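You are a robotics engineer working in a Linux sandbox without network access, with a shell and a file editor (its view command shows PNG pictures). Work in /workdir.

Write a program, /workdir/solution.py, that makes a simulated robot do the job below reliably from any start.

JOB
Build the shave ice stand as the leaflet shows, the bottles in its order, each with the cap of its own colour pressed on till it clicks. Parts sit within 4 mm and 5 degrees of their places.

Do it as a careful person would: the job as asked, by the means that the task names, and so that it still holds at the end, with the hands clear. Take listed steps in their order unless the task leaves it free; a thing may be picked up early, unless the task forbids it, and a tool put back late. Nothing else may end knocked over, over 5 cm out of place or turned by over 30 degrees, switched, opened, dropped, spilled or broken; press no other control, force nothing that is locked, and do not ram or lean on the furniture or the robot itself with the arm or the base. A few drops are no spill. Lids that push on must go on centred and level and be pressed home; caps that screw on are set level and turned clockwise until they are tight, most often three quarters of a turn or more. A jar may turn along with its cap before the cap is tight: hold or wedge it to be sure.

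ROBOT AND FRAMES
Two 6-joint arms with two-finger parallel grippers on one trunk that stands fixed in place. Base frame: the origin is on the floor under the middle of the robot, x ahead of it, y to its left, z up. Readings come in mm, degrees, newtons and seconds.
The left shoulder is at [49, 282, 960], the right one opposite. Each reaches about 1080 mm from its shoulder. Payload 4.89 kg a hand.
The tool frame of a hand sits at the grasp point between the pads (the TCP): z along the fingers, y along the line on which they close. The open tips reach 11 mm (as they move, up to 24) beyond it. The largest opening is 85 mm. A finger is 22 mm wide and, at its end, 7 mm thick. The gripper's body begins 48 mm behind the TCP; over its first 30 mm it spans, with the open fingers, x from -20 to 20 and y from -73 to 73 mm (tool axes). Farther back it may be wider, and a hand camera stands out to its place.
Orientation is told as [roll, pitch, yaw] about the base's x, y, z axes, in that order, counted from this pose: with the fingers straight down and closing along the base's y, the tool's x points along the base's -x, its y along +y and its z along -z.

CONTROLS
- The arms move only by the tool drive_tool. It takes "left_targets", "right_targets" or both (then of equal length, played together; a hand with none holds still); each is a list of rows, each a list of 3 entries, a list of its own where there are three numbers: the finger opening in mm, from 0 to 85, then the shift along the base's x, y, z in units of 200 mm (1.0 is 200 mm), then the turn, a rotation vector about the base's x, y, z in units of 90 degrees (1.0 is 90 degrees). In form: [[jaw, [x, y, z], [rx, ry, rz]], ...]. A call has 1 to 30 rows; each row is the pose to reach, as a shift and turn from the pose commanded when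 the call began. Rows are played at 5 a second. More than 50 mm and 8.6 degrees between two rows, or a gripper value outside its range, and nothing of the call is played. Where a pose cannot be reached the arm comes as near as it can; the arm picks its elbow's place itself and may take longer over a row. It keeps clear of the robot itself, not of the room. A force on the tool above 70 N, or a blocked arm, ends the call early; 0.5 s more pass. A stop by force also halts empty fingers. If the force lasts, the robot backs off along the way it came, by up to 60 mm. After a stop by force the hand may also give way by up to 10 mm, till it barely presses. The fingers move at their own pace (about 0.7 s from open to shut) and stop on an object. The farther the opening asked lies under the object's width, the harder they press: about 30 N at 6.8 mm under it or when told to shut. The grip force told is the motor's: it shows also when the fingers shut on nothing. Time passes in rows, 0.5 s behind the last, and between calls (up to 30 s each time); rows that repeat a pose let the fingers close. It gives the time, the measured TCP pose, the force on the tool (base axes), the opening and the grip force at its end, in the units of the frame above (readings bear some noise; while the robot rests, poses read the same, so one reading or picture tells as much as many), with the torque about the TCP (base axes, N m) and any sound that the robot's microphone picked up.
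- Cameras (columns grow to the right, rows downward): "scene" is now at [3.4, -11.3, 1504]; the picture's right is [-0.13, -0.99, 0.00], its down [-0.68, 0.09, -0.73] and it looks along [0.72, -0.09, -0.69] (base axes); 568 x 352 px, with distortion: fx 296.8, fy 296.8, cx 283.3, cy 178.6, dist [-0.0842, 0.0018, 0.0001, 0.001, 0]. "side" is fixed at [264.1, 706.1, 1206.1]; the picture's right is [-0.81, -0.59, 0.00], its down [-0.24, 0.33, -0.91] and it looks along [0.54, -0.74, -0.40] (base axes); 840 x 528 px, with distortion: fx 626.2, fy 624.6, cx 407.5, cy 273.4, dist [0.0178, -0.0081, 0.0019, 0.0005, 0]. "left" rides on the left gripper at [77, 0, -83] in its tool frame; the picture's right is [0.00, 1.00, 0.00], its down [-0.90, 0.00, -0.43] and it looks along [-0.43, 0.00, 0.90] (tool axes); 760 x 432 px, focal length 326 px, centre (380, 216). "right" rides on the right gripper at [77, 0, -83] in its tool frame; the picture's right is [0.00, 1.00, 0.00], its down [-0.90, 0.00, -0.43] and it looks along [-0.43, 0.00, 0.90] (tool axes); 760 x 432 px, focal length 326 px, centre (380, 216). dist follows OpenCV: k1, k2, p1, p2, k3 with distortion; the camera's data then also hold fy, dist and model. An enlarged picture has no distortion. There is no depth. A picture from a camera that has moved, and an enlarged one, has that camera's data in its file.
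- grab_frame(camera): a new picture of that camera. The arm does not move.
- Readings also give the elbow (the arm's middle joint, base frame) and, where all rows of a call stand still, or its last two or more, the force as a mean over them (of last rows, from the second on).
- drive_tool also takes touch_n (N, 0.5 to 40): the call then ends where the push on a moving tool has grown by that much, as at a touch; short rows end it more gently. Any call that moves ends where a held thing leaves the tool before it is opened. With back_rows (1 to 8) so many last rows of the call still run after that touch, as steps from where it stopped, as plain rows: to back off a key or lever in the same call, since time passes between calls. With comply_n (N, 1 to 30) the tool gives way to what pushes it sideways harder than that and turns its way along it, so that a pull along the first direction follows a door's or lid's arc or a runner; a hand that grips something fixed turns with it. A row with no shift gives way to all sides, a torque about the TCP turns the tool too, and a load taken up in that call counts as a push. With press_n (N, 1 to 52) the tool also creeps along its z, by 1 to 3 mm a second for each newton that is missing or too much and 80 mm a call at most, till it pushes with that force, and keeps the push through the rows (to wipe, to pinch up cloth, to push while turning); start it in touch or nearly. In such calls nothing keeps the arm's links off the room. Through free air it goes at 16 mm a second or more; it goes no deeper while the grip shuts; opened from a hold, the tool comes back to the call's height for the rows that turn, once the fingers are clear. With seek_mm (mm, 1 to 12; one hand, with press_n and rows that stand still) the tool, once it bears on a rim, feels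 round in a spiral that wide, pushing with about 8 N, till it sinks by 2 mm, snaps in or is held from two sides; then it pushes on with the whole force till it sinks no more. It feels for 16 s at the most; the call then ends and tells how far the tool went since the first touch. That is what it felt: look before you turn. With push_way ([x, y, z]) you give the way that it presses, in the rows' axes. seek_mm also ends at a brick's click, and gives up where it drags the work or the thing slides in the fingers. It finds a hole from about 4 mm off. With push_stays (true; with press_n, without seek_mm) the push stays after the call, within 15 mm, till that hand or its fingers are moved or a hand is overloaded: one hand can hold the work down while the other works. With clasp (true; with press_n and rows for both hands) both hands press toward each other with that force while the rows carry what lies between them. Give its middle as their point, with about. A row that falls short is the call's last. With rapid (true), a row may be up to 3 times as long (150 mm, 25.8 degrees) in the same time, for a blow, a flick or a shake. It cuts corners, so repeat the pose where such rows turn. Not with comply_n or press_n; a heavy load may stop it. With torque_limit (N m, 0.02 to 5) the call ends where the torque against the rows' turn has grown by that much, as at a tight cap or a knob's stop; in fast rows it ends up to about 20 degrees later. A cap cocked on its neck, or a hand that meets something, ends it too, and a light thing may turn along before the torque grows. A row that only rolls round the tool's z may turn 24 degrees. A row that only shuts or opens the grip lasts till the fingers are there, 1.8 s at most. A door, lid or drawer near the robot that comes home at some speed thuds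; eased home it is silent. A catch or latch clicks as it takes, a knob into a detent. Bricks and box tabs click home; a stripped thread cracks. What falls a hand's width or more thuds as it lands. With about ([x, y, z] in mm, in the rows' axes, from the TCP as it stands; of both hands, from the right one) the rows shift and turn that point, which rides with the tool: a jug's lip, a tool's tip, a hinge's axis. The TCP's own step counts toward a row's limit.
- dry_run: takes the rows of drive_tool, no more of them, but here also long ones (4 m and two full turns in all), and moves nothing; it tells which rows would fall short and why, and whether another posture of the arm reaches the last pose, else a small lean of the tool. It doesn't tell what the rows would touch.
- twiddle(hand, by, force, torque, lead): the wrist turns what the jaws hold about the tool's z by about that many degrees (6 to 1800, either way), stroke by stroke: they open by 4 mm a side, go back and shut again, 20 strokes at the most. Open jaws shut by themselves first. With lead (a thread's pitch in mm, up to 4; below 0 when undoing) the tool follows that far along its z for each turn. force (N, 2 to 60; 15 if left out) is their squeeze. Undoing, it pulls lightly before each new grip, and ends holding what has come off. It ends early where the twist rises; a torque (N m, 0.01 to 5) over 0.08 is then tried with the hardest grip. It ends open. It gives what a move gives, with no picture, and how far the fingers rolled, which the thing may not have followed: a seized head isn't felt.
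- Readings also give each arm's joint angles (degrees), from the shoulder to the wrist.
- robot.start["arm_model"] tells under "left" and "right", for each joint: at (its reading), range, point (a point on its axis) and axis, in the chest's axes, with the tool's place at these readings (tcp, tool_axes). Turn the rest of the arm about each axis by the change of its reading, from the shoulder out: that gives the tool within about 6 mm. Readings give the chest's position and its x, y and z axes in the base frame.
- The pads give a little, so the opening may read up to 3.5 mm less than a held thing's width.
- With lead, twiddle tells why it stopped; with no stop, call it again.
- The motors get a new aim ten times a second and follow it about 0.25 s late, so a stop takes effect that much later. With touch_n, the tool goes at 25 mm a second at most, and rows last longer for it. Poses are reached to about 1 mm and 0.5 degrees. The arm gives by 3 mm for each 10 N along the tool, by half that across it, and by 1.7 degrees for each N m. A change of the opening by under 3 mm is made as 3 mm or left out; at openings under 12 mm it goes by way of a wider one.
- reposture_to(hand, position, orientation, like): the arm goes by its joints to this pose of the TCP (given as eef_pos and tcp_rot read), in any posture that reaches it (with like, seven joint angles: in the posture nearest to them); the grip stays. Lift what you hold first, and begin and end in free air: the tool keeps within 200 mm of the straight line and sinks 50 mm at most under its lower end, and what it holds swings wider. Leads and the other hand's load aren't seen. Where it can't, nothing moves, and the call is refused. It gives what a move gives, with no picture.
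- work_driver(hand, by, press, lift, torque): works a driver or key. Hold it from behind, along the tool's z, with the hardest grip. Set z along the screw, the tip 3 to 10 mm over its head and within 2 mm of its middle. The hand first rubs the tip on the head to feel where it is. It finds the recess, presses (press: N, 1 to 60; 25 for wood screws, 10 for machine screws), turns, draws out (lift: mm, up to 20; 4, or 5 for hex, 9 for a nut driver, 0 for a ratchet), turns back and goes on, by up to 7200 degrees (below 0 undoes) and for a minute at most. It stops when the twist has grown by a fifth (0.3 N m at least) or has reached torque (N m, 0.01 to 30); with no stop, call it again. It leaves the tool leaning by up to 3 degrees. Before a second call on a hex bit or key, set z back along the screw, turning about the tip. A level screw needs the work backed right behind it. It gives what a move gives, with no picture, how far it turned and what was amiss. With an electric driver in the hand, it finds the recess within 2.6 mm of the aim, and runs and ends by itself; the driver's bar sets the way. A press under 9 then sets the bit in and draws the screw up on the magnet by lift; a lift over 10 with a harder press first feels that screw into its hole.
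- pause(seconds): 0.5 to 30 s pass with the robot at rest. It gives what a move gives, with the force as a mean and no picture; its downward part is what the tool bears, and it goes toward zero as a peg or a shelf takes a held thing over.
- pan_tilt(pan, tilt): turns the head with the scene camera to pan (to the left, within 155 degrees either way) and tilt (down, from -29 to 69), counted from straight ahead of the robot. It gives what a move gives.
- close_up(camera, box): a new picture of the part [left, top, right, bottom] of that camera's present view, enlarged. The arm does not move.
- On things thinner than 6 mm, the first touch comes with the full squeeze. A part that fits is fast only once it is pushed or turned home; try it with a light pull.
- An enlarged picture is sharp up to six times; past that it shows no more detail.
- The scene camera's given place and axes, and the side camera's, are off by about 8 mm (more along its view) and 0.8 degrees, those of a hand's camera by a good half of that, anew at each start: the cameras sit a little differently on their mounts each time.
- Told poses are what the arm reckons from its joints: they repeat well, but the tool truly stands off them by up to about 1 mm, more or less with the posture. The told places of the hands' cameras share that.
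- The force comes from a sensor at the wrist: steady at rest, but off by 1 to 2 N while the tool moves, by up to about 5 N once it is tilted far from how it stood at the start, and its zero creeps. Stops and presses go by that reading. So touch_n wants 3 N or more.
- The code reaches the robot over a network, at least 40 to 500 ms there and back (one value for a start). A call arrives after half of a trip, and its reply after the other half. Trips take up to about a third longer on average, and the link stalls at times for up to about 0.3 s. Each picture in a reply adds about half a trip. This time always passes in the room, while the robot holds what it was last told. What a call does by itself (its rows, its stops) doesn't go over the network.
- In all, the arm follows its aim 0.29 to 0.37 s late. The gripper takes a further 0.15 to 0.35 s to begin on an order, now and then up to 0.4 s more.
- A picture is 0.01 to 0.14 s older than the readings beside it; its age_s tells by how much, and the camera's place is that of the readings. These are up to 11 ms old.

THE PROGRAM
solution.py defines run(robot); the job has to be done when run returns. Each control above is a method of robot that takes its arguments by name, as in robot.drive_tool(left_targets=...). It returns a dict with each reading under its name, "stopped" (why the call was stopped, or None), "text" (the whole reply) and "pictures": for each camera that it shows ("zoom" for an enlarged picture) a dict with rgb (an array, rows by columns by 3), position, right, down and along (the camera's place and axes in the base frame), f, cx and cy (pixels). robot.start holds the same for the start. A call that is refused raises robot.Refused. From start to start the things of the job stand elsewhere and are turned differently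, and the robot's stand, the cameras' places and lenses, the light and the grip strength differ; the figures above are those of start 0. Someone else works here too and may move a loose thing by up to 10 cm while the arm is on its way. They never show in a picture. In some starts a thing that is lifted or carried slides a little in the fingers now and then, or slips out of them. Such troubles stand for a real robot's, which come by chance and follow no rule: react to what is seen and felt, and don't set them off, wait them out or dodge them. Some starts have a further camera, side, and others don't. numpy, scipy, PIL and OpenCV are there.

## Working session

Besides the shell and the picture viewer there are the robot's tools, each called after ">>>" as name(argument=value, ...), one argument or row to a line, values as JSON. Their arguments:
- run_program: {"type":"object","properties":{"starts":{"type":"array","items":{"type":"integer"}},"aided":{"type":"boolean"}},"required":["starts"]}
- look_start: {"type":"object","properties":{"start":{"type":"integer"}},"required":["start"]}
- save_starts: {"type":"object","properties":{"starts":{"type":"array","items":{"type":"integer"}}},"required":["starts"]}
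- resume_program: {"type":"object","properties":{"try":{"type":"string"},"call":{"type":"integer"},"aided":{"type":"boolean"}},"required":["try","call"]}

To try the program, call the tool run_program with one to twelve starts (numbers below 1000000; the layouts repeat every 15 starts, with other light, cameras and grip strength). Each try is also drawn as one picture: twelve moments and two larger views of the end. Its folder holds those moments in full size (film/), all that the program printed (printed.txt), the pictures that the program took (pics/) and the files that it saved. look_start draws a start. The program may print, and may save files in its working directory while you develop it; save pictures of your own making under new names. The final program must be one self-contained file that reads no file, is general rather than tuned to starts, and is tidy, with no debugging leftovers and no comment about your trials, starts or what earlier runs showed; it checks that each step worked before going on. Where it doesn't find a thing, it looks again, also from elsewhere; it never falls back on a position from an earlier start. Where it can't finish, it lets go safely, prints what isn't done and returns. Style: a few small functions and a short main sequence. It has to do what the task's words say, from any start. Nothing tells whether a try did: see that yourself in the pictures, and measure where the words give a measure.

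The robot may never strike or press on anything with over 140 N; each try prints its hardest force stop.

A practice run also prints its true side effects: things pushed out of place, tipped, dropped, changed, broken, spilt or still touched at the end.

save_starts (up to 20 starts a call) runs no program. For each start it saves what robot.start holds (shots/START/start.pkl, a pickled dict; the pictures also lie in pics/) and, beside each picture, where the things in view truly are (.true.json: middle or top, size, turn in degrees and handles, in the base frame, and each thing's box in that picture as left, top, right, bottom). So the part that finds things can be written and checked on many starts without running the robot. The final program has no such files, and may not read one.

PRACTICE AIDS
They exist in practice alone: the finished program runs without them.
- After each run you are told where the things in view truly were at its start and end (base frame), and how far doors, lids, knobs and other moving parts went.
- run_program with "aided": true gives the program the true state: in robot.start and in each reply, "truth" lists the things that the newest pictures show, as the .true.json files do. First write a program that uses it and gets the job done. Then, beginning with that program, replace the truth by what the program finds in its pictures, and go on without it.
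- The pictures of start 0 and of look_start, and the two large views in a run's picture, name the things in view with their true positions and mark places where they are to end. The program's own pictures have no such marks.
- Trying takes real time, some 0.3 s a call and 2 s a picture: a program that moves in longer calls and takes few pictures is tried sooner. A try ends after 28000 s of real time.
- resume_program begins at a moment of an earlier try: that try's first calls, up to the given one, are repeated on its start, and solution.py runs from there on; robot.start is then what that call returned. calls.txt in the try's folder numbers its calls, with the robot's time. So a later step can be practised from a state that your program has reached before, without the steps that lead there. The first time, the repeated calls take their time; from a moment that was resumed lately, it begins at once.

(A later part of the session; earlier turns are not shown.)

View /workdir/runs/011_start48/film.png

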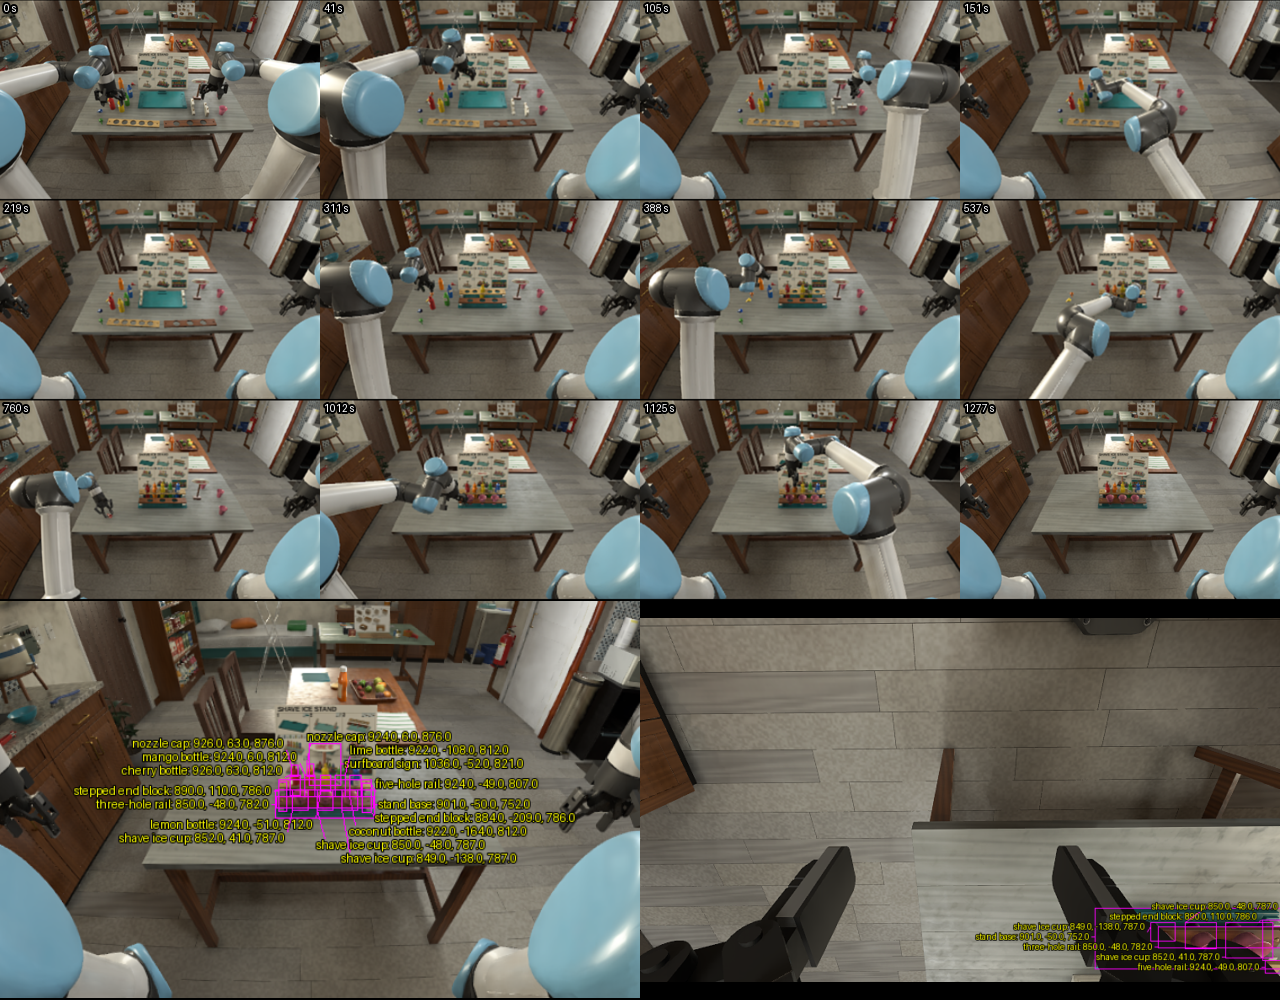

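```bash
cd /workdir && grep -n "== brown sign" -A32 runs/011_start48/notes.txt | cut -c1-220; grep -n "gone?" -B12 -A5 runs/011_start48/notes.txt | cut -c1-200
```

```text
518:== brown sign right 11.8 0.5 seat 50.0 50.0
519-   349 t=897/1335 r [ 834.3 -317.4  931.7] F[-0.2  0.4  1.5] w23.6/24 g0   
520-confirm 0.78 [ 0.9  0.1  0.   0.   0.  -0.4]
521-   pic 350
522-   351 t=902/1340 r [ 907.3 -322.4  870. ] F[-0.9 -0.1  1.4] w23.6/24 g0 [6]  
523-   352 t=904/1343 r [ 907.3 -322.4  869.9] F[-0.4  0.1  1.2] w12.0/4 g26   
524-   353 t=906/1344 r [ 907.5 -322.5  898.7] F[-0.3  0.1  0.3] w12.0/4 g26   
525-   354 t=910/1351 r [968.6 -50.9 912.1] F[0.  0.  1.3] w12.0/4 g26   
526-host 0.85 [-0.3 -0.1  0.   0.   0.  -0. ]
527-   pic 355
528-   356 t=912/1355 r [967.4 -50.3 901.8] F[0.2 0.3 0.9] w12.0/4 g26   
529-   357 t=914/1360 r [967.9 -50.2 892.6] F[-0.1 -0.2  1.5] w12.0/4 g27 [5] stopped in row 8 (right hand): TOUCH 
530-short by [0.4 0.2 6.2]
531-   358 t=932/1405 r [966.6 -50.7 891.7] F[0.  0.  8.1] w12.0/4 g27 [12, [0, 0, -1], 4]  the right tool went since the first touch: [-1.0, -0.6, -1.0]
532-felt [-0.9 -0.3  5.3]
533-   359 t=933/1408 r [966.4 -50.7 891.6] F[ 0.2 -0.6  1.5] w12.0/4 g27 [8] stopped in row 4 (right hand): TOUCH 
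534-host 0.86 [-0.1  0.1  0.   0.   0.   0. ]
535-   pic 360
536-   361 t=935/1414 r [966.4 -50.6 910.6] F[-0.5 -0.5  0.4] w2.1/4 g0  stopped in row 4 (right hand): the held thing left the tool 
537-!! it slipped out of the fingers
538-   362 t=936/1415 r [966.4 -50.6 910.4] F[-0.3 -0.4  0.4] w23.9/24 g0   
539-   363 t=938/1416 r [966.7 -50.6 980.6] F[0.  0.  0.9] w23.9/24 g0   
540-   364 t=942/1420 r [ 619.3 -330.4 1109.7] F[-1.   0.6 -0.3] w23.9/24 g0   
541-   365 t=944/1422 r [ 619.4 -330.4 1109.6] F[-0.5  0.9 -0.4] w84.7/85 g0   
542-   367 t=948/1426 r [ 760.1 -420.  1060.5] F[-0.5  0.4 -0.1] w84.7/85 g0   
543-   369 t=951/1430 r [ 840.4 -329.4 1039.5] F[-1.1 -0.6  0. ] w84.7/85 g0   
544-   371 t=954/1433 r [ 759.9  -60.3 1040.4] F[-0.2 -0.4 -0.3] w84.7/85 g0   
545-   373 t=958/1437 r [ 760.    20.  1019.8] F[ 0.   0.6 -0.3] w84.7/85 g0   
546-   375 t=964/1443 r [ 399.9 -559.8 1100.1] F[-0.1  0.5 -0.3] w84.7/85 g0   
547-   376 t=967/1445 l [ 620.   330.2 1110.3] F[ 0.2  0.4 -1. ] w37.6/38 g0   
548-   377 t=969/1446 l [ 620.   330.3 1110.3] F[ 0.   0.3 -0.8] w85.1/85 g0   
549-   379 t=972/1449 l [ 760.   419.7 1059.5] F[-0.3  0.3 -0.3] w85.1/85 g0   
550-   381 t=976/1452 l [ 840.3  330.3 1040.2] F[ 0.   0.8 -0.8] w85.1/85 g0   
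92-   57 t=151/363 r [900.3 110.7 819.8] F[-1.1 -0.7  0.9] w18.1/10 g21   
93-in hand 0 0.93 [-0.8  0.   0.2  0.2 -0.  -0. ]
94-host 0.92 [ 0.7 -0.9  0.   0.   0.  -0. ]
95-   pic 58
96-   59 t=152/366 r [901.1 109.7 809.7] F[-1.2 -0.3  0.5] w18.1/10 g21   
97-   60 t=155/370 r [900.8 110.2 797.8] F[0.5 0.7 2.9] w18.1/10 g21 [5]  
98-   61 t=156/372 r [900.6 110.  797.8] F[-1.3  0.4  3. ] w18.1/10 g21 [5] stopped in row 3 (right hand): TOUCH 
99-short by [-0.3  0.2  0.6]
100-   62 t=157/373 r [900.6 110.  797.7] F[-0.8  0.1  1.6] w30.4/30 g0   
101-   63 t=159/375 r [876.3 110.5 889. ] F[-1.  -0.1  0.7] w30.4/30 g0   
102-after 0.97 [-0.4 -0.2  0.7] [0.2 0.6 0.1] 
103-   pic 64
104:gone? orange cap 41 0.027068388
105-   65 t=164/380 r [ 620.1 -329.9 1110.5] F[-0.7  0.3  0.7] w30.4/30 g0   
106-   66 t=166/381 r [ 620.1 -329.9 1110.5] F[-0.4  0.2  0.5] w85.1/85 g0   
107-   68 t=170/384 r [ 760.1 -420.1 1060. ] F[-0.8  0.7  0.8] w85.1/85 g0   
108-   70 t=173/388 r [ 839.9 -329.7 1039.5] F[-0.8  0.   0.2] w85.1/85 g0   
109-   72 t=177/391 r [ 759.5  -60.  1040.5] F[-0.9  0.   0.5] w85.1/85 g0   
```

```bash
cd /workdir && cat src/b_parts.py src/e_plan.py
```

```text
# ---------------------------------------------------------------- the parts
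# A part's origin is the middle of its underside; x runs to the right and y to the back of the stand.

PLATE_TOP, LOW_STEP, HIGH_STEP, RAIL_THICKNESS, NECK_TOP, CAP_DEPTH = 16.5, 19.7, 44.7, 10.0, 110.3, 11.3
SOCKET_X, SOCKET_Y, PEG_Y, SIGN_Y, BOTTLE_PITCH, CUP_PITCH = 160.0, -15.0, 37.1, 74.2, 57.0, 90.0


class Kind(Shape):
    """A sort of part. Its first few solids bear its colour; it repeats so many times about its upright axis.

    It usually lies in one of its rests, and after a fall also in one of its falls.
    """

    def __init__(self, name, solids, painted=None, spins=1, rests=(np.eye(4),), falls=()):
        super().__init__(solids)
        self.name, self.spins, self.paint = name, spins, Shape(solids[:painted])
        self.rests, self.falls = ([self.resting(pose) for pose in poses] for poses in (rests, falls))
        self.skin = self.paint.surface(min(self.paint.radius / 10, 9))[:400]
        self.cloud = np.vstack([self.surface(max(self.radius / 14, 7)), self.corners[::2]])

    def resting(self, pose):
        return pose if pose[2, 2] > 0.99 else shift(-Z * moved(pose, self.corners)[:, 2].min()) @ pose

    def coloured(self, pose):
        """Points that show the colour. White tells from the grey table only on faces that look up."""
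        return self.skin[self.distance(self.skin + 2 * pose[2, :3]) > 1.5] if self is BLOCK else self.skin[:200]


def socket(outer, inner, at, top):
    return Prism([oblong(*outer, at), oblong(*inner, at)], PLATE_TOP, top)


def peg(y, z):
    return Lathe([(0, z), (4, z), (4, z + 12), (2.2, z + 14), (0, z + 14)], (0, y))


def rail(name, holes, pitch, radius):
    rings = [oval(radius, radius, ((k - holes // 2) * pitch, 0), count=48) for k in range(holes)]
    rings += [oval(4.5, 4.5, (x, 0)) for x in (-SOCKET_X, SOCKET_X)]
    return Kind(name, [Prism([oblong(348, 54)] + rings, 0, RAIL_THICKNESS)], spins=2)


BASE = Kind("base", [Prism([oblong(360, 189.5)], 3.6, 15.8), socket((69, 35.2), (61.4, 27.4), (0, SIGN_Y), 24.2)]
            + [socket((28.4, 146.5), (19.4, 137.4), (x, SOCKET_Y), 22.5) for x in (-SOCKET_X, SOCKET_X)])
BLOCK = Kind("end block", [Prism([[(-68, 0), (68, 0), (68, HIGH_STEP), (2, HIGH_STEP), (2, LOW_STEP), (-68, LOW_STEP)]],
                                 -9, 9, (1, 2, 0)), peg(PEG_Y, HIGH_STEP), peg(-PEG_Y, LOW_STEP)],
             painted=1, falls=turn(Y, [-90, 90]))
BOTTLE_RAIL = rail("five-hole rail", 5, BOTTLE_PITCH, 20.2)
CUP_RAIL = rail("three-hole rail", 3, CUP_PITCH, 21.7)
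BOTTLE = Kind("bottle", [Lathe([(0, 0), (18.8, 0), (19, 80.8), (9.5, 97.6), (9.5, NECK_TOP), (7, NECK_TOP), (7, 80), (0, 80)])],
              spins=24, falls=turn(X, [90]))
CAP = Kind("cap", [Lathe([(0, CAP_DEPTH), (9.9, CAP_DEPTH), (9.9, 0), (12.9, 0), (12.8, 16.9), (5.6, 16.9), (2.1, 40), (0, 40)])],
           spins=24, rests=turn(X, [114, 0, 97]))
CUP = Kind("cup", [Lathe([(0, 0), (14.9, 0), (22.8, 41), (28.8, 58.7), (27.9, 58.7), (20.5, 41), (13.6, 2), (0, 2)])],
           spins=24, falls=turn(X, [77, 180]))
SIGN = Kind("sign", [Prism([oblong(60, 25.6)], 0, 19.3), Prism([oblong(11.8, 7.3)], 19.3, 144),
                     Prism([oval(65, 21, (0, 165), 1.24, 48)], -3.7, 3.7, (0, 2, 1))],
            painted=2, spins=2, falls=turn(X, [93]))
LEAFLET_DOTS = np.array([[134.5 + 19.3 * k, -1, 51] for k in range(-2, 3)])
LEAFLET = Kind("leaflet", [Prism(rings, -0.5, 1, (0, 2, 1)) for rings in (
    [oblong(121.5, 64, (134.3, 44))], [oblong(117, 18.5, (134.3, 51))] + [oval(6.5, 6.5, dot[::2]) for dot in LEAFLET_DOTS],
    [oval(9.5, 9.5, (134.5 + 30.4 * k, 26.5)) for k in (-1, 0, 1)], [oblong(134, 262, (0, 138))], [oblong(401, 89, (0, 137.5))])]
    + [Prism([oblong(420, 300, (0, 150))], 0, 4, (0, 2, 1)), Prism([[(0, 0), (3, -5), (150, 80), (147, 85)]], -210, 210, (1, 2, 0))],
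    painted=1, rests=turn(X, [-30]))
FLAVOURS = ["red", "orange", "yellow", "green", "blue"]


@dataclass(eq=False)
class Part:
    """One thing on the table. Its seat is given in the frame of its host, the part that takes it."""
    kind: Shape
    colour: str = ""
    pose: np.ndarray = None
    host: "Part" = None
    seat: np.ndarray = None
    done: bool = False
    presses: int = 0
    distrust: np.ndarray = 0.0    # a cost for each hand and grip, from moves that failed

    def __str__(self):
        return f"{self.colour} {self.kind.name}"

    @property
    def middle(self):
        return moved(self.pose, self.kind.middle)

    @property
    def pivot(self):
        return shift(self.middle)

    @property
    def carriers(self):
        """The part itself and all that it sits in."""
        return [self] + (self.host.carriers if self.done else [])

    def at(self, pose):
        return Part(self.kind, self.colour, pose)

    def distance(self, points):
        return self.kind.distance(moved(inv(self.pose), points))

    def hides(self, points, eye):
        back = inv(self.pose)
        return self.kind.hides(moved(back, points), moved(back, eye))


# ---------------------------------------------------------------- grips

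PLAY = 12.0     # the fingers open this much wider than the part
HOVER = 95.0    # they start and end their straight way this far from it
LOOSE = 6.0     # from this cost on, a grip lets the part turn and is good only for bringing it nearer
ENTRY = {BLOCK: 7.5, BOTTLE_RAIL: 14.6, CUP_RAIL: 14.6, BOTTLE: 54, CAP: CAP_DEPTH, CUP: 29, SIGN: 10}


def slanted_cap_pinch(angle):
    """A level pinch of a lying cap that is not square to it."""
    axis = CAP.rests[0][:3, :3].T @ turn(Z, angle)[:3, 0]
    spans = (CAP.corners - 9 * Z) @ axis
    return 9 * Z + axis * (spans.max() + spans.min()) / 2, axis, round(np.ptp(spans)), LOOSE + abs(angle) / 15, (8, 5, 2)


PINCHES = {  # a point between the pads, the closing axis, the width, the cost, how far the tips pass the point
    BLOCK: [((0, 17, 32), X, 18, 0, (14, 7)), ((0, 35, 35), Y, 66, 1.5, (9, 4))],
    BOTTLE_RAIL: [((x, 0, 5), Y, 54, abs(x) / 30, (3, 0.5, -2)) for x in (-60, -30, 0, 30, 60)],
    CUP_RAIL: [((x, 0, 5), Y, 54, abs(x) / 30, (3, 0.5, -2)) for x in (-60, -30, 0, 30, 60)],
    BOTTLE: [((0, 0, 73), X, 38, 0, (11,)), ((0, 0, 105), X, 19, 0.8, (6,))],
    CAP: [((0, 0, 9), X, 26, 0, (7, 4))] + [slanted_cap_pinch(angle) for angle in (-80, -60, -40, -20, 20, 40, 60, 80)],
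    CUP: [((0, 0, 57), X, 57.5, 0, (13, 8)), ((0, 0, 22), X, 39, 4, (6,))],
    SIGN: [((0, 0, z), axis, width, cost, (19, 14, 9, 4)) for z in (70, 105, 124) for axis, width, cost in ((X, 11.8, 0), (Y, 7.3, 2))]}


@dataclass(eq=False)
class Grip:
    pose: np.ndarray    # the tool in the part's frame
    width: float
    cost: float

    @property
    def opening(self):
        return min(self.width + PLAY, 85)


@lru_cache(maxsize=None)
def grips(kind):
    """All ways to hold a kind of part in which the open hand is clear of it."""
    found = []
    for point, axis, width, cost, depths in PINCHES[kind]:
        down = unit(np.cross(axis, np.cross(axis, Z)))
        angles = range(0, 190 if kind.spins > 2 and cost < LOOSE else 360, 10)
        for angle, side, depth, aside in itertools.product(angles, (1, -1), depths, (0, -4, 4) if kind is CAP else (0,)):
            y, z = side * axis, turn(axis, angle)[:3, :3] @ down
            pose = frame(np.cross(y, z), y, z, point) @ shift((aside, 0, depth - fingertips(width)))
            grip = Grip(pose, width, cost + (depths[0] - depth) / 10 + abs(aside) / 5)
            balls = hand_balls(round(grip.opening))
            if np.all(kind.distance(moved(grip.pose, balls[:, :3])) > balls[:, 3] + 1):
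                found.append(grip)
    return found


def spins(kind):
    return turn(Z, np.arange(kind.spins) * 360 / kind.spins)


def nearest_spin(kind, goal, pose):
    """The goal, turned about its upright as the part's symmetry allows, so that it is nearest to the pose."""
    relative, period = goal[:3, :3].T @ pose[:3, :3], 360 / kind.spins if kind.spins <= 2 else 0.01
    angle = np.degrees(np.arctan2(relative[1, 0] - relative[0, 1], relative[0, 0] + relative[1, 1]))
    return goal @ turn(Z, period * round(angle / period))


# ---------------------------------------------------------------- keeping clear

def gaps(centres, radii, obstacles, most=30.0):
    """The least gap of each set of balls to the table and the obstacles."""
    gap = np.minimum(centres[..., 2] - TABLE - radii + 1, most)
    radii = np.broadcast_to(radii, gap.shape)
    for part in obstacles:
        box = moved(part.pose, part.kind.corners)
        near = centres[..., 2] - radii < box[:, 2].max() + most
        near[near] = (abs(centres[near] - (box.max(0) + box.min(0)) / 2) - radii[near, None] < np.ptp(box, axis=0) / 2 + most).all(1)
        gap[near] = np.minimum(gap[near], part.distance(centres[near]) - radii[near])
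    return gap.min(-1)


def clearance(hand, joints, jaw, obstacles, held=None):
    """The least gap in each posture, with a margin that grows with the size of a link; below 0 if out of reach."""
    result, reached = np.full(len(joints), -3.0), np.isfinite(joints[:, 0])
    if reached.any():
        load = np.zeros((0, 4)) if held is None else level(moved(held.pose, held.kind.cloud), 0)
        centres, radii = robot_balls(hand, joints[reached], jaw, load)
        lens = moved(forward(hand, joints[reached])[0], np.array([[82, 0, -95]]))
        own = (norm(centres[:, :27] - lens, axis=-1) - radii[:27] - 25).min(1)
        result[reached] = np.where(own > 0, gaps(centres, radii * 1.12, obstacles), -3)
    return result


def line(start, end, count):
    offset, rotation = difference(start, end)
    return np.array([stepped(start, offset * share, rotation * share) for share in np.linspace(0, 1, count + 1)[1:]])


def way_in(hand, tool, jaw, obstacles):
    """The offset from which the open hand comes straight to this pose, or None."""
    for way in unit(np.array([Z - tool[:3, 2], Z, -tool[:3, 2]])):
        if clearance(hand, inverse(hand, line(tool, shift(way * HOVER) @ tool, 10)), jaw, obstacles).min() > 1.5:
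            return way * HOVER
    return None


def route(hand, start, end, jaw, obstacles, held=None, margin=20.0):
    """Postures between which the arm can swing clear of everything, from one tool pose to another."""
    rises = [shift(Z * rise - unit(pose[:3, 3] - shoulder(hand)) * (1, 1, 0) * back) @ pose
             for pose in (start, end) for rise, back in ((35, 0), (80, 0), (140, 0), (60, 70), (140, 90), (220, 120))]
    ends = np.array([inverse(hand, pose, slack=6) for pose in (start, end)])
    high = [np.r_[posture[0], 15, 85, 115, 90, roll] for posture in ends for roll in ends[:, 5]]
    nodes = np.vstack([ends, inverse(hand, np.array(rises)), high])
    room = clearance(hand, nodes, jaw, obstacles, held)
    lengths = np.nan_to_num(norm((nodes[:, None] - nodes) * [1.5, 1.5, 1, 0.5, 0.5, 0.2], axis=-1) + 4)
    lengths[2:][room[2:] < 3] = 0
    checked = set()
    while True:
        before = dijkstra(lengths, indices=0, return_predecessors=True)[1]
        if before[1] < 0 or np.isnan(ends).any():
            return route(hand, start, end, jaw, obstacles, held, margin / 2) if margin > 6 else None
        path = [1]
        while path[0]:
            path.insert(0, before[path[0]])
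        for a, b in zip(path, path[1:]):
            if (a, b) not in checked:
                checked.add((a, b))
                shares = np.linspace(0, 1, int(lengths[a, b] / 1.5) + 4)
                needed = np.minimum(margin, np.minimum(room[a] + shares * 40, room[b] + (1 - shares) * 40) - 1)
                if np.any(clearance(hand, nodes[a] + np.outer(shares, nodes[b] - nodes[a]), jaw, obstacles, held) < needed):
                    lengths[a, b] = 0
                    break
        else:
            return nodes[path]


# ---------------------------------------------------------------- choosing a move

@dataclass(eq=False)
class Station:
    """A pose of a part, with the best tool pose and its cost for each hand and each grip."""
    pose: np.ndarray
    tools: np.ndarray
    costs: np.ndarray
    is_seat: bool = False


def effort(hand, tools, opening, rise, obstacles):
    """How awkward the tool poses are; infinite where the hand has no room or can't rise from there."""
    joints = inverse(hand, tools) + 0 * inverse(hand, shift(Z * rise) @ tools)
    sunk = shift(Z * (fingertips(opening - PLAY) - fingertips(opening)))
    gap = clearance(hand, inverse(hand, tools @ sunk) + 0 * joints, opening, obstacles)
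    slant = (angle_between(tools[:, :3, 2], -Z) / 55) ** 2 + 3 * tools[:, 2, 1] ** 2
    return np.where(gap > 1.8, slant + (18 / joints[:, 2]) ** 2 + (joints[:, 5] / 190) ** 4 + 2 / np.maximum(gap, 1), np.inf)


def station(kind, pose, obstacles, is_seat=False):
    choices = grips(kind)
    loose = np.array([grip.cost >= LOOSE for grip in choices])
    tools = pose @ spins(kind)[:, None] @ np.array([grip.pose for grip in choices])
    tools[:, loose] = nearest_spin(kind, pose, heading_of(pose) @ kind.rests[0]) @ np.array([grip.pose for grip in choices])[loose]
    allowed = (tools[..., 2, 2] < 0.05) & (~loose | (np.arange(kind.spins) == 0)[:, None] & (abs(pose[2, 2]) < 0.9))
    openings, costs = np.array([grip.opening for grip in choices]), np.full((2,) + allowed.shape, np.inf)
    for (h, hand), opening in itertools.product(enumerate(SIDE), set(openings)):
        some = allowed & (openings == opening)
        costs[h][some] = effort(hand, tools[some], opening, 25 + is_seat * ENTRY[kind], obstacles)
    return Station(pose, tools[costs.argmin(1), np.arange(len(choices))], costs.min(1), is_seat)


def heading_of(pose):
    """The turn about the vertical that gives a lying part its direction."""
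    return turn(Z, np.degrees(np.arctan2(pose[0, 2], -pose[1, 2])))


@dataclass(eq=False)
class Move:
    """One pick and place: the tool poses at both ends and the offsets from which the open hand comes to them."""
    hand: str
    grip: Grip
    pick: np.ndarray
    place: np.ndarray
    approach: np.ndarray
    retreat: np.ndarray
    is_seat: bool
    cost: float

    @property
    def goal(self):
        return self.place @ inv(self.grip.pose)


def best_move(kind, start, end, obstacles, hands=tuple(SIDE)):
    """The cheapest move between two stations for which all the ways are free, or None."""
    choices = grips(kind)
    costs = start.costs + end.costs + [grip.cost for grip in choices]
    for h, g in np.transpose(np.unravel_index(np.argsort(costs, axis=None)[:12], costs.shape)):
        hand, grip, pick, place = list(SIDE)[h], choices[g], start.tools[h, g], end.tools[h, g]
        if not np.isfinite(costs[h, g]) or hand not in hands:
            continue
        ways = [way_in(hand, tool, grip.opening, obstacles + [Part(kind, pose=at.pose)]) for tool, at in ((pick, start), (place, end))]
        lifted = [shift(Z * rise) @ tool for tool, rise in ((pick, 25), (place, 15 + end.is_seat * ENTRY[kind]))]
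        if all(way is not None for way in ways) and route(hand, *lifted, grip.width, obstacles, Part(kind, pose=inv(grip.pose))) is not None:
            return Move(hand, grip, pick, place, *ways, end.is_seat, costs[h, g])
    return None


def free_spots(kind, ground, obstacles, shun=None):
    """The roomiest place on either side of the known ground, within easy reach; none near the one to shun."""
    grid = np.array([(x, y, TABLE + 8) for x in range(500, 1000, 15) for y in range(-700, 700, 15)], float)
    grid = grid[[cv2.pointPolygonTest(ground, tuple(point[:2]), True) > 25 for point in grid]]
    room = np.min([part.distance(grid) for part in obstacles], axis=0)
    room -= norm(kind.corners[:, :2], axis=1).max()
    merit = np.minimum(room, 80) - abs(grid[:, 0] - 720) / 6 - 1000 * (room < 12)
    if shun is not None:
        merit -= np.maximum(300 - norm(grid - shun, axis=1), 0)
    picks = [np.argmax(merit - abs(grid[:, 1] - y) / 5) for y in (-350, 0, 300)]
    return [grid[k] * (1, 1, 0) + Z * TABLE for k in sorted(set(picks)) if room[k] >= 12]


def stopovers(kind, rests, ground, obstacles, shun=None):
    """Stations on the table where a part can be put down to be taken anew."""
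    for spot, rest in itertools.product(free_spots(kind, ground, obstacles, shun), rests):
        for angle in range(0, 360 // (kind.spins if abs(rest[2, 2]) > 0.99 else 1), 30):
            yield station(kind, shift(spot) @ turn(Z, angle) @ rest, obstacles)


def next_move(part, ground, obstacles, shun=None):
    """The move to the part's seat; where no grip suits both ends, to the best stopover. None if it is hemmed in.

    With a place to shun, the part is only taken away from there.
    """
    kind = part.kind
    here = station(kind, part.pose, obstacles)
    here.costs += part.distrust
    if not np.isfinite(here.costs).any():
        return None
    own = np.array([grip.cost for grip in grips(kind)])
    leg = lambda a, b: np.min(a.costs + b.costs + own)
    onward = lambda stop: 5 / (1 + np.isfinite(stop.costs).mean())
    if shun is None:
        seat = station(kind, part.host.pose @ part.seat, obstacles, is_seat=True)
        direct = best_move(kind, here, seat, obstacles)
        if direct or not np.isfinite(seat.costs).any():
            return direct
        onward = lambda stop, ease=onward: min(leg(stop, seat), 20 + ease(stop))
    for rests in (kind.rests[:2], kind.falls[:1]):
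        for stop in sorted(stopovers(kind, rests, ground, obstacles, shun), key=lambda stop: leg(here, stop) + onward(stop))[:6]:
            move = best_move(kind, here, stop, obstacles)
            if move:
                return move
    return None


def distrust(part, move):
    """Makes the grip of a move that failed, and those like it, dearer for this part."""
    axes = np.array([grip.pose[:3, :3] for grip in grips(part.kind)])
    likeness = np.exp(-np.sum((axes - move.grip.pose[:3, :3]) ** 2, axis=(1, 2)) / 0.3)
    part.distrust = part.distrust + np.outer([1.5 if hand == move.hand else 0.75 for hand in SIDE], likeness)


def in_the_way(move, things):
    """Those of the things that the open hand would meet at either end of a move."""
    tools = np.vstack([line(shift(way) @ tool, tool, 8) for tool, way in ((move.pick, move.approach), (move.place, move.retreat))])
    postures = inverse(move.hand, tools[:16 if move.is_seat else 8])
    room = lambda obstacles: clearance(move.hand, postures, move.grip.opening, obstacles)
    return [thing for thing in things if np.any(room([thing]) < np.minimum(room([]), 4))]
```

```bash
cd /workdir && cat src/f_robot.py src/g_world.py src/y_dev.py; cat lib.py
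```

```text
# ---------------------------------------------------------------- driving an arm

def tool_pose(hand, place, heading=0, tilt=0, spin=0):
    """A pose given for the left hand, mirrored if it is for the right."""
    side = SIDE[hand]
    return shift(np.multiply(place, (1, side, 1))) @ turn(Z, side * heading) @ turn(Y, -tilt) @ turn(Z, side * spin) @ FINGERS_DOWN


class Arm:
    def __init__(self, robot, hand):
        self.robot, self.hand, self.reading = robot, hand, robot.start
        self.jaw, self.camera, self.clicked = 85.0, Camera(), False
        self.held = None    # the part in the hand, with its pose in the tool frame

    def read(self, name):
        return self.reading[f"{self.hand}_{name}"]

    @property
    def pose(self):
        rotation = Rotation.from_euler("xyz", self.read("tcp_rot"), degrees=True)
        return shift(self.read("eef_pos")) @ turn(rotation.as_rotvec(degrees=True)) @ FINGERS_DOWN

    @property
    def empty(self):
        return self.read("width") < self.jaw + 1 and self.read("grasp_force") < 3

    def above(self, tool):
        return self.pose[2, 3] - tool[2, 3]

    def look(self):
        data = self.robot.grab_frame(camera=self.hand)["pictures"][self.hand]
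        keep(data, self)  #DEV
        return Picture(data, self.camera, self.pose, self.read("width"))

    def play(self, poses, **options):
        """Drives through the poses. Returns whether a touch that was asked for ended the move."""
        start = self.pose
        for rows in np.array_split(poses, len(poses) // 29 + 1):
            targets = [[float(self.jaw), (offset / 200).tolist(), (rotation / 90).tolist()]
                       for offset, rotation in (difference(start, pose) for pose in rows)]
            try:
                self.reading, start = self.robot.drive_tool(**{f"{self.hand}_targets": targets}, **options), rows[-1]
            except self.robot.Refused as refusal:
                raise Setback(f"a move was refused: {refusal}")
            trace(self, options)  #DEV
            self.clicked |= bool(re.search(r"heard:.*(snap|click)", self.reading["text"]))
            if self.held and (self.empty or "left the tool" in str(self.reading["stopped"])):
                self.held = None
                raise Setback("it slipped out of the fingers")
            if self.reading["stopped"]:
                if not options or "blocked" in self.reading["stopped"]:
                    raise Setback(self.reading["stopped"])
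                return True
        return False

    def glide(self, *targets, step=25.0, **options):
        """Goes straight to each target in turn."""
        poses = [self.pose]
        for target in targets:
            offset, rotation = difference(poses[-1], target)
            poses += list(line(poses[-1], target, int(max(norm(offset) / step, norm(rotation) / 5)) + 1))
        return self.play(poses[1:] + poses[-1:], **options)

    def swing(self, postures):
        """Follows a route of postures, starting and ending gently."""
        joints = np.vstack([np.linspace(a, b, 80) for a, b in zip(postures, postures[1:])])
        poses = forward(self.hand, joints)[0]
        turns = Rotation.from_matrix(poses[1:, :3, :3] @ poses[:-1, :3, :3].transpose(0, 2, 1)).magnitude()
        effort = np.r_[0, np.cumsum(np.maximum(norm(np.diff(poses[:, :3, 3], axis=0), axis=1) / 40, np.degrees(turns) / 7.5))]
        count = int(effort[-1] * (1.2 if self.held else 1)) + 4
        speeds = np.minimum(np.minimum(np.arange(1, count + 1), np.arange(count, 0, -1)), 3)
        marks = np.r_[np.cumsum(speeds) / speeds.sum(), 1] * effort[-1]
        self.play(forward(self.hand, np.transpose([np.interp(marks, effort, column) for column in joints.T]))[0])

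    def set_jaw(self, opening):
        self.jaw = float(np.clip(opening, 0, 85))
        self.play([self.pose])

    def press(self, force, **options):
        self.play([self.pose] * 14, press_n=force, push_way=[0, 0, -1], **options)

    def let_go(self, opening, retreat):
        self.held = None
        self.set_jaw(opening)
        self.glide(shift(retreat * 0.1) @ self.pose, shift(retreat) @ self.pose, step=15)


# ---------------------------------------------------------------- knowing what is where

PARKED = (400, 560, 1100)
LOOKOUTS = [((620, 330, 1110), 0, 10), ((760, 420, 1060), 0, 0, -70), ((840, 330, 1040), 0, 8),
            ((760, 60, 1040), -25, 20), ((760, -20, 1020), -25, 5, 95)]
MORE_LOOKOUTS = [((600, 100, 1000), -20, 25), ((780, 560, 1040), 10, 10, 60), ((930, 420, 1020), 0, 25, 120),
                 ((940, 130, 1040), -20, 25, -110), ((860, 40, 1060), -25, 15, 150)]
STAND_DOUBT = doubt((1.5, 1.5, 0.15), (0.02, 0.02, 0.08))
SEATED_DOUBT = doubt((0.15, 0.15, 0.05), (0.05, 0.05, 0.05))
UNSEATED_DOUBT = doubt((0.6, 0.6, 2), (1.5, 1.5, 1.5))
DOUBTFUL = 0.35


class Job:
    def __init__(self, robot):
        self.arms = {hand: Arm(robot, hand) for hand in SIDE}
        self.base, self.leaflet, self.sign = Part(BASE, "teal"), Part(LEAFLET, "printed"), Part(SIGN, "brown")
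        self.bottle_rail, self.cup_rail = Part(BOTTLE_RAIL, "tan"), Part(CUP_RAIL, "brown")
        self.bottles, self.caps = ([Part(kind, colour) for colour in FLAVOURS] for kind in (BOTTLE, CAP))
        self.cups, self.blocks = [Part(CUP, "pink") for _ in range(3)], [Part(BLOCK, "white") for _ in range(2)]
        self.things = [self.base, self.bottle_rail, self.cup_rail, self.leaflet, self.sign,
                       *self.bottles, *self.cups, *self.blocks, *self.caps]
        self.steps = [self.blocks, [self.cup_rail], [self.bottle_rail], self.bottles, self.caps, self.cups, [self.sign]]
        self.parts = [part for step in self.steps for part in step]
        self.ground = None    # the outline of the table as far as things have been seen on it
        self.shaken = False    # whether things may have moved unseen

    def known(self, but=None):
        return [thing for thing in self.things if thing.pose is not None and thing is not but]

    def seated(self):
        return [part for part in self.parts if part.done]

    def loose(self):
        return [part for part in self.parts if part.pose is not None and not part.done]


def swing_to(job, arm, target):
    postures = route(arm.hand, arm.pose, target, max(arm.jaw, arm.read("width")), job.known(), arm.held)
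    if postures is None:
        raise Setback("no free way")
    arm.swing(postures)
    if norm(arm.pose[:3, 3] - target[:3, 3]) > 8:
        raise Setback("the arm fell short")


def park(job, but=None):
    for arm in job.arms.values():
        rest = tool_pose(arm.hand, PARKED)
        if arm is not but and norm(arm.pose[:3, 3] - rest[:3, 3]) > 20:
            swing_to(job, arm, rest)


def travel(job, arm, target):
    """Takes the hand, and what it holds, to a pose by a free way. The other arm gets out of the way first."""
    park(job, but=arm)
    swing_to(job, arm, target)


def tour(job, lookouts):
    pictures = []
    for arm in sorted(job.arms.values(), key=lambda arm: -arm.pose[0, 3]):
        for k, lookout in enumerate(lookouts):
            travel(job, arm, tool_pose(arm.hand, *lookout))
            if k == 0:
                arm.set_jaw(85)
            pictures.append(arm.look())
    return pictures


def calibrate(job, pictures):
    """Finds the base and the rails, and from them how the cameras sit on the hands."""
    for reaches in ((16, 12, 8, 5, 3), (4, 2.5, 1.5, 1, 1)):
        marks = [mark.at(find(mark, pictures, [])[1]) for mark in (job.base, job.bottle_rail, job.cup_rail)]
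        marks = [mark for mark in marks if mark.pose is not None]
        fit({**dict.fromkeys(marks, ON_A_SURFACE), **{arm.camera: ON_A_MOUNT for arm in job.arms.values()}}, pictures, marks, reaches)
    note("cameras", [np.r_[difference(np.eye(4), arm.camera.pose)] for arm in job.arms.values()])  #DEV


def seat_of(part, near):
    return nearest_spin(part.kind, part.host.pose @ part.seat, near)


def sits(part, pose, within=3.2):
    """Whether this pose is the part's seat."""
    if part.host is None or part.host.pose is None:
        return False
    seat = seat_of(part, pose)
    return norm(moved(pose, part.kind.middle) - moved(seat, part.kind.middle)) < within and norm(difference(seat, pose)[1]) < 1.3 * within


def settle(job):
    """Puts the stand level on the table again and each seated part within the play of its seat."""
    ahead = unit(job.base.pose[:3, 0] * (1, 1, 0))
    job.base.pose = frame(ahead, np.cross(Z, ahead), Z, [*job.base.pose[:2, 3], TABLE])
    for part in job.seated():
        seat = part.host.pose @ part.seat
        offset = (part.middle - moved(seat, part.kind.middle)) * (1, 1, 0)
        part.pose = shift(unit(offset) * min(norm(offset), 0.3 if part.kind is CAP else 1.2)) @ seat


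def track_stand(job, pictures, scenery):
    """Fits the base and all that sits in it to the pictures. Returns how well they bear it out."""
    fit({job.base: STAND_DOUBT, **dict.fromkeys(job.seated(), SEATED_DOUBT)}, pictures, scenery, (5, 3, 1.5, 1))
    settle(job)
    return edge_share([job.base] + job.seated(), pictures, scenery)


def refined(job, part, pictures, freedom):
    """The belief in a part's pose, and that pose, once it is fitted to the pictures."""
    probe = part.at(part.pose)
    fit({probe: freedom}, pictures, job.known(part), (5, 3, 1.5, 1))
    return belief(probe, pictures, job.known(part)), probe.pose


def relocate(job, thing, pose):
    """Gives a thing a new pose. What sits in the base goes along with it."""
    for part in job.seated() if thing is job.base else ():
        part.pose = pose @ inv(thing.pose) @ part.pose
    thing.pose = pose
    thing.done = sits(thing, pose) and (thing.done or thing.kind is not CAP)
    if thing.done:
        thing.pose = nearest_spin(thing.kind, pose, thing.host.pose @ thing.seat)


def update(job, pictures):
    """Checks each thing against the pictures and searches them for those that are not where they were."""
    if job.base.pose is not None:
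        track_stand(job, pictures, job.known())
    suspects = [thing for thing in job.things if thing.pose is None]
    for thing in job.known(job.leaflet):
        if not (thing.kind is BLOCK and job.cup_rail.done):
            in_seat = sits(thing, thing.pose, within=8)
            sure, pose = refined(job, thing, pictures, UNSEATED_DOUBT if in_seat else ON_A_SURFACE)
            note("  check", thing, round(sure, 2), (moved(pose, thing.kind.middle) - thing.middle).round(1), difference(nearest_spin(thing.kind, thing.pose, pose), pose)[1].round(1), thing.done)  #DEV
            if sure > (DOUBTFUL if in_seat else SURE):
                relocate(job, thing, pose)
            else:
                suspects.append(thing)
                thing.pose = thing.pose if thing.done or thing is job.base else None
    for thing in sorted(suspects, key=job.things.index):
        sure, pose = find(thing, pictures, [] if thing is job.base else job.known(thing), thorough=True)
        if sure < SURE and thing.host and thing.host.pose is not None:
            sure, pose = best_fit(thing, [thing.host.pose @ thing.seat], pictures, job.known(thing), UNSEATED_DOUBT)
        if sure > SURE:
            relocate(job, thing, pose)
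        note("  search", thing, round(sure, 2), None if pose is None else (moved(pose, thing.kind.middle).round(), pose[:3, 2].round(1)), thing.done)  #DEV
    if job.base.pose is not None:
        settle(job)
    for picture in pictures: show(picture, job.known())  #DEV


def review(job, pictures=None):
    """Looks the whole table over, and from further places if a thing is missing. Returns the pictures."""
    pictures = pictures or tour(job, LOOKOUTS)
    update(job, pictures)
    if len(job.known()) < len(job.things):
        pictures += tour(job, MORE_LOOKOUTS)
        update(job, pictures)
    return pictures


def read_order(job, pictures):
    """The bottles' colours from left to right, as the leaflet's view from above shows them."""
    dots = moved(job.leaflet.pose, LEAFLET_DOTS[:, None] + level(oval(3, 3, count=8), 0)[:, (0, 2, 1)])
    votes = np.array([[tints_at(dot, colour, pictures, job.known()).sum() for colour in FLAVOURS] for dot in dots])
    note("votes", votes.round().astype(int).tolist())  #DEV
    places, order = linear_sum_assignment(-votes)
    if np.sum(votes[places, order] > 4) < 4:
        raise Setback("the leaflet can't be read")
    return order


def assign_seats(job, order):
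    seats = [(job.cup_rail, job.base, (0, SOCKET_Y - PEG_Y, PLATE_TOP + LOW_STEP)),
             (job.bottle_rail, job.base, (0, SOCKET_Y + PEG_Y, PLATE_TOP + HIGH_STEP)), (job.sign, job.base, (0, SIGN_Y, PLATE_TOP))]
    seats += [(block, job.base, (x, SOCKET_Y, PLATE_TOP)) for block, x in zip(job.blocks, (-SOCKET_X, SOCKET_X))]
    seats += [(job.bottles[k], job.bottle_rail, ((place - 2) * BOTTLE_PITCH, 0, -HIGH_STEP)) for place, k in enumerate(order)]
    seats += [(cap, bottle, Z * (NECK_TOP - CAP_DEPTH)) for cap, bottle in zip(job.caps, job.bottles)]
    seats += [(cup, job.cup_rail, ((place - 1) * CUP_PITCH, 0, -LOW_STEP)) for place, cup in enumerate(job.cups)]
    for part, host, offset in seats:
        part.host, part.seat = host, shift(offset)


def survey(job):
    """Finds all things, reads the leaflet and gives each part its seat."""
    pictures = tour(job, LOOKOUTS)
    calibrate(job, pictures)
    pictures = review(job, pictures)
    if job.base.pose is None or job.leaflet.pose is None:
        raise Setback("the base or the leaflet was not found")
    assign_seats(job, read_order(job, pictures))
    job.ground = cv2.convexHull(np.float32([thing.middle[:2] for thing in job.known()]))


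import pickle, time, os
LOG = open("notes.txt", "w", buffering=1)
COUNT = [0]
T0 = time.time()
RESUME = None
SPOIL = {}
EDIT = None
np.set_printoptions(precision=1, suppress=True, linewidth=200)


def note(*words):
    print(*words, file=LOG)


def trace(arm, options):
    COUNT[0] += 1
    r = arm.reading
    tail = [l for l in r["text"].split("\n") if not l.startswith(("left", "right", "chest", "head", "clock", "stopped in row"))]
    stop = (r["stopped"] or "").replace("the force on the tool changed by as much as was asked", "TOUCH").split("; the commanded")[0]
    note(f"   {COUNT[0]} t={r['clock']:.0f}/{time.time() - T0:.0f} {arm.hand[0]} {arm.pose[:3, 3]} F{np.array(arm.read('contact_force'))} w{arm.read('width')}/{arm.jaw:.0f} g{arm.read('grasp_force'):.0f}", list(options.values()) or "", stop, " | ".join(tail))


def keep(data, arm):
    COUNT[0] += 1
    data["number"] = COUNT[0]
    LAST[id(data["rgb"])] = COUNT[0]
    pickle.dump(dict(pic={k: v for k, v in data.items() if k != "rgb"}, hand=arm.hand, tool=arm.pose, width=arm.read("width"), mount=arm.camera.pose, gains=arm.camera.gains,
                     held=arm.held and (arm.held.kind.name, arm.held.colour, arm.held.pose)), open(f"look{COUNT[0]:03d}.pkl", "wb"))


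LAST = {}


def show(picture, parts):
    pickle.dump(([(p.kind.name, p.colour, p.pose, p.done) for p in parts], picture.camera.pose, picture.camera.gains), open(f"world{picture.number:03d}.pkl", "wb"))
    note("   pic", picture.number)


def snapshot(job):
    index = lambda thing: None if thing is None else job.things.index(thing)
    pickle.dump(dict(things=[(t.pose, index(t.host), t.seat, t.done) for t in job.things], ground=job.ground, shaken=job.shaken, count=COUNT[0],
                     arms={h: (a.jaw, a.camera.pose, a.camera.gains) for h, a in job.arms.items()}), open(f"state{COUNT[0]:03d}.pkl", "wb"))


def resume(job):
    if not RESUME:
        return False
    state = pickle.loads(bytes.fromhex(RESUME))
    for t, (t.pose, host, t.seat, t.done) in zip(job.things, state["things"]):
        t.host = None if host is None else job.things[host]
    job.ground, job.shaken, COUNT[0] = state["ground"], state["shaken"], state["count"]
    for h, a in job.arms.items():
        a.jaw, a.camera.pose, a.camera.gains = state["arms"][h]
    if EDIT:
        EDIT(job)
    return True


def spoil(tool, part):
    offsets = SPOIL.get(part.kind.name)
    if offsets:
        note("spoiled by", offsets[0])
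        return shift([*offsets.pop(0), 0]) @ tool
    return tool
import glob,pickle,time,sys
for f in sorted(glob.glob('/workdir/src/[a-x]_*.py')): exec(compile(open(f).read(),f,'exec'))
from showlog import sheet
from truth import truth
np.set_printoptions(precision=2,suppress=True,linewidth=200)
def load(s):
    L=pickle.load(open(glob.glob(f'/workdir/runs/00[56]_start{s+15}/log.pkl')[0],'rb'))
    cams={h:Camera() for h in SIDE}
    return [Picture(l['pic'],cams[l['hand']],l['tool'],l['width']) for l in L],cams
def draw(pics,parts,out,cols=3,scale=.8,crop=None):
    ims=[]
    for p in pics:
        im=np.uint8(p.rgb);z=1
        if crop:
            c=p.project(crop[0]);w=crop[1]/p.grain(crop[0]);z=190/w
            im=cv2.warpAffine(im,np.c_[np.eye(2)*z,190-c*z],(380,380),flags=cv2.INTER_CUBIC)
        for part in parts:
            for q in p.project(p.outline(part,parts)[0]):
                if crop:q=(q-c)*z+190
                cv2.circle(im,tuple(np.int32(q*16)),12,(255,0,255) if part.colour not in('pink','red') else (0,255,0),-1,cv2.LINE_AA,4)
        ims.append(im)
    sheet(ims,[str(k) for k in range(len(ims))],out,cols,scale)
def yaw(T): return np.degrees(np.arctan2(T[1,0],T[0,0]))
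def six(T): return np.r_[difference(np.eye(4),T)]
def calibrated(s):
    pics,cams=load(s);P,C=pickle.load(open(f'/workdir/v/cal{s}.pkl','rb'))
    for c,T in zip(cams.values(),C):c.pose=T
    return pics,cams,[Part(k,c,T) for (k,c),T in zip(((BASE,'teal'),(BOTTLE_RAIL,'tan'),(CUP_RAIL,'brown')),P)]
KINDS={k.name:k for k in (BASE,BLOCK,BOTTLE_RAIL,CUP_RAIL,BOTTLE,CAP,CUP,SIGN,LEAFLET)}
def world(s): return [Part(KINDS[n],c,T) for n,c,T in pickle.load(open(f'/workdir/v/world{s}.pkl','rb'))]
def note(*a): VERBOSE[0] and print(*a)
VERBOSE=[1]
def show(*a): pass
class Dummy: start=None
def job_of(s):
    job=Job(Dummy());W=world(s)
    for t in job.things:
        w=[p for p in W if p.kind is t.kind and p.colour==t.colour][0];W.remove(w);t.pose=w.pose
    assign_seats(job,range(5));job.ground=cv2.convexHull(np.float32([t.middle[:2] for t in job.things]))
    return job
import json,os
from PIL import Image
def shot(run,n):
    """picture n of a run with the world as the program saw it"""
    d=f'/workdir/runs/{run}';L=pickle.load(open(f'{d}/look{n:03d}.pkl','rb'));parts=[];cam=Camera(L['mount'],L['gains'])
    if os.path.exists(f'{d}/world{n:03d}.pkl'):
        W,cam.pose,cam.gains=pickle.load(open(f'{d}/world{n:03d}.pkl','rb'));parts=[Part(KINDS[k],c,T) for k,c,T,_ in W]
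    looks=sorted(int(x[-7:-4]) for x in glob.glob(f'{d}/look*.pkl'));fs=sorted((x for x in glob.glob(f'{d}/pics/*.png') if '/000_' not in x),key=lambda x:int(os.path.basename(x).split('_')[0]))
    f=fs[len(fs)-len(looks)+looks.index(n)]
    pic=Picture({**L['pic'],'rgb':np.array(Image.open(f).convert('RGB'))},cam,L['tool'],L['width']);pic.held=L['held']
    return pic,parts
OFFSET=[0]
def state(run,n):
    job=Job(Dummy());S=pickle.load(open(f'/workdir/runs/{run}/state{n:03d}.pkl','rb'))
    for t,(t.pose,host,t.seat,t.done) in zip(job.things,S['things']): t.host=None if host is None else job.things[host]
    job.ground=S['ground'];return job
```

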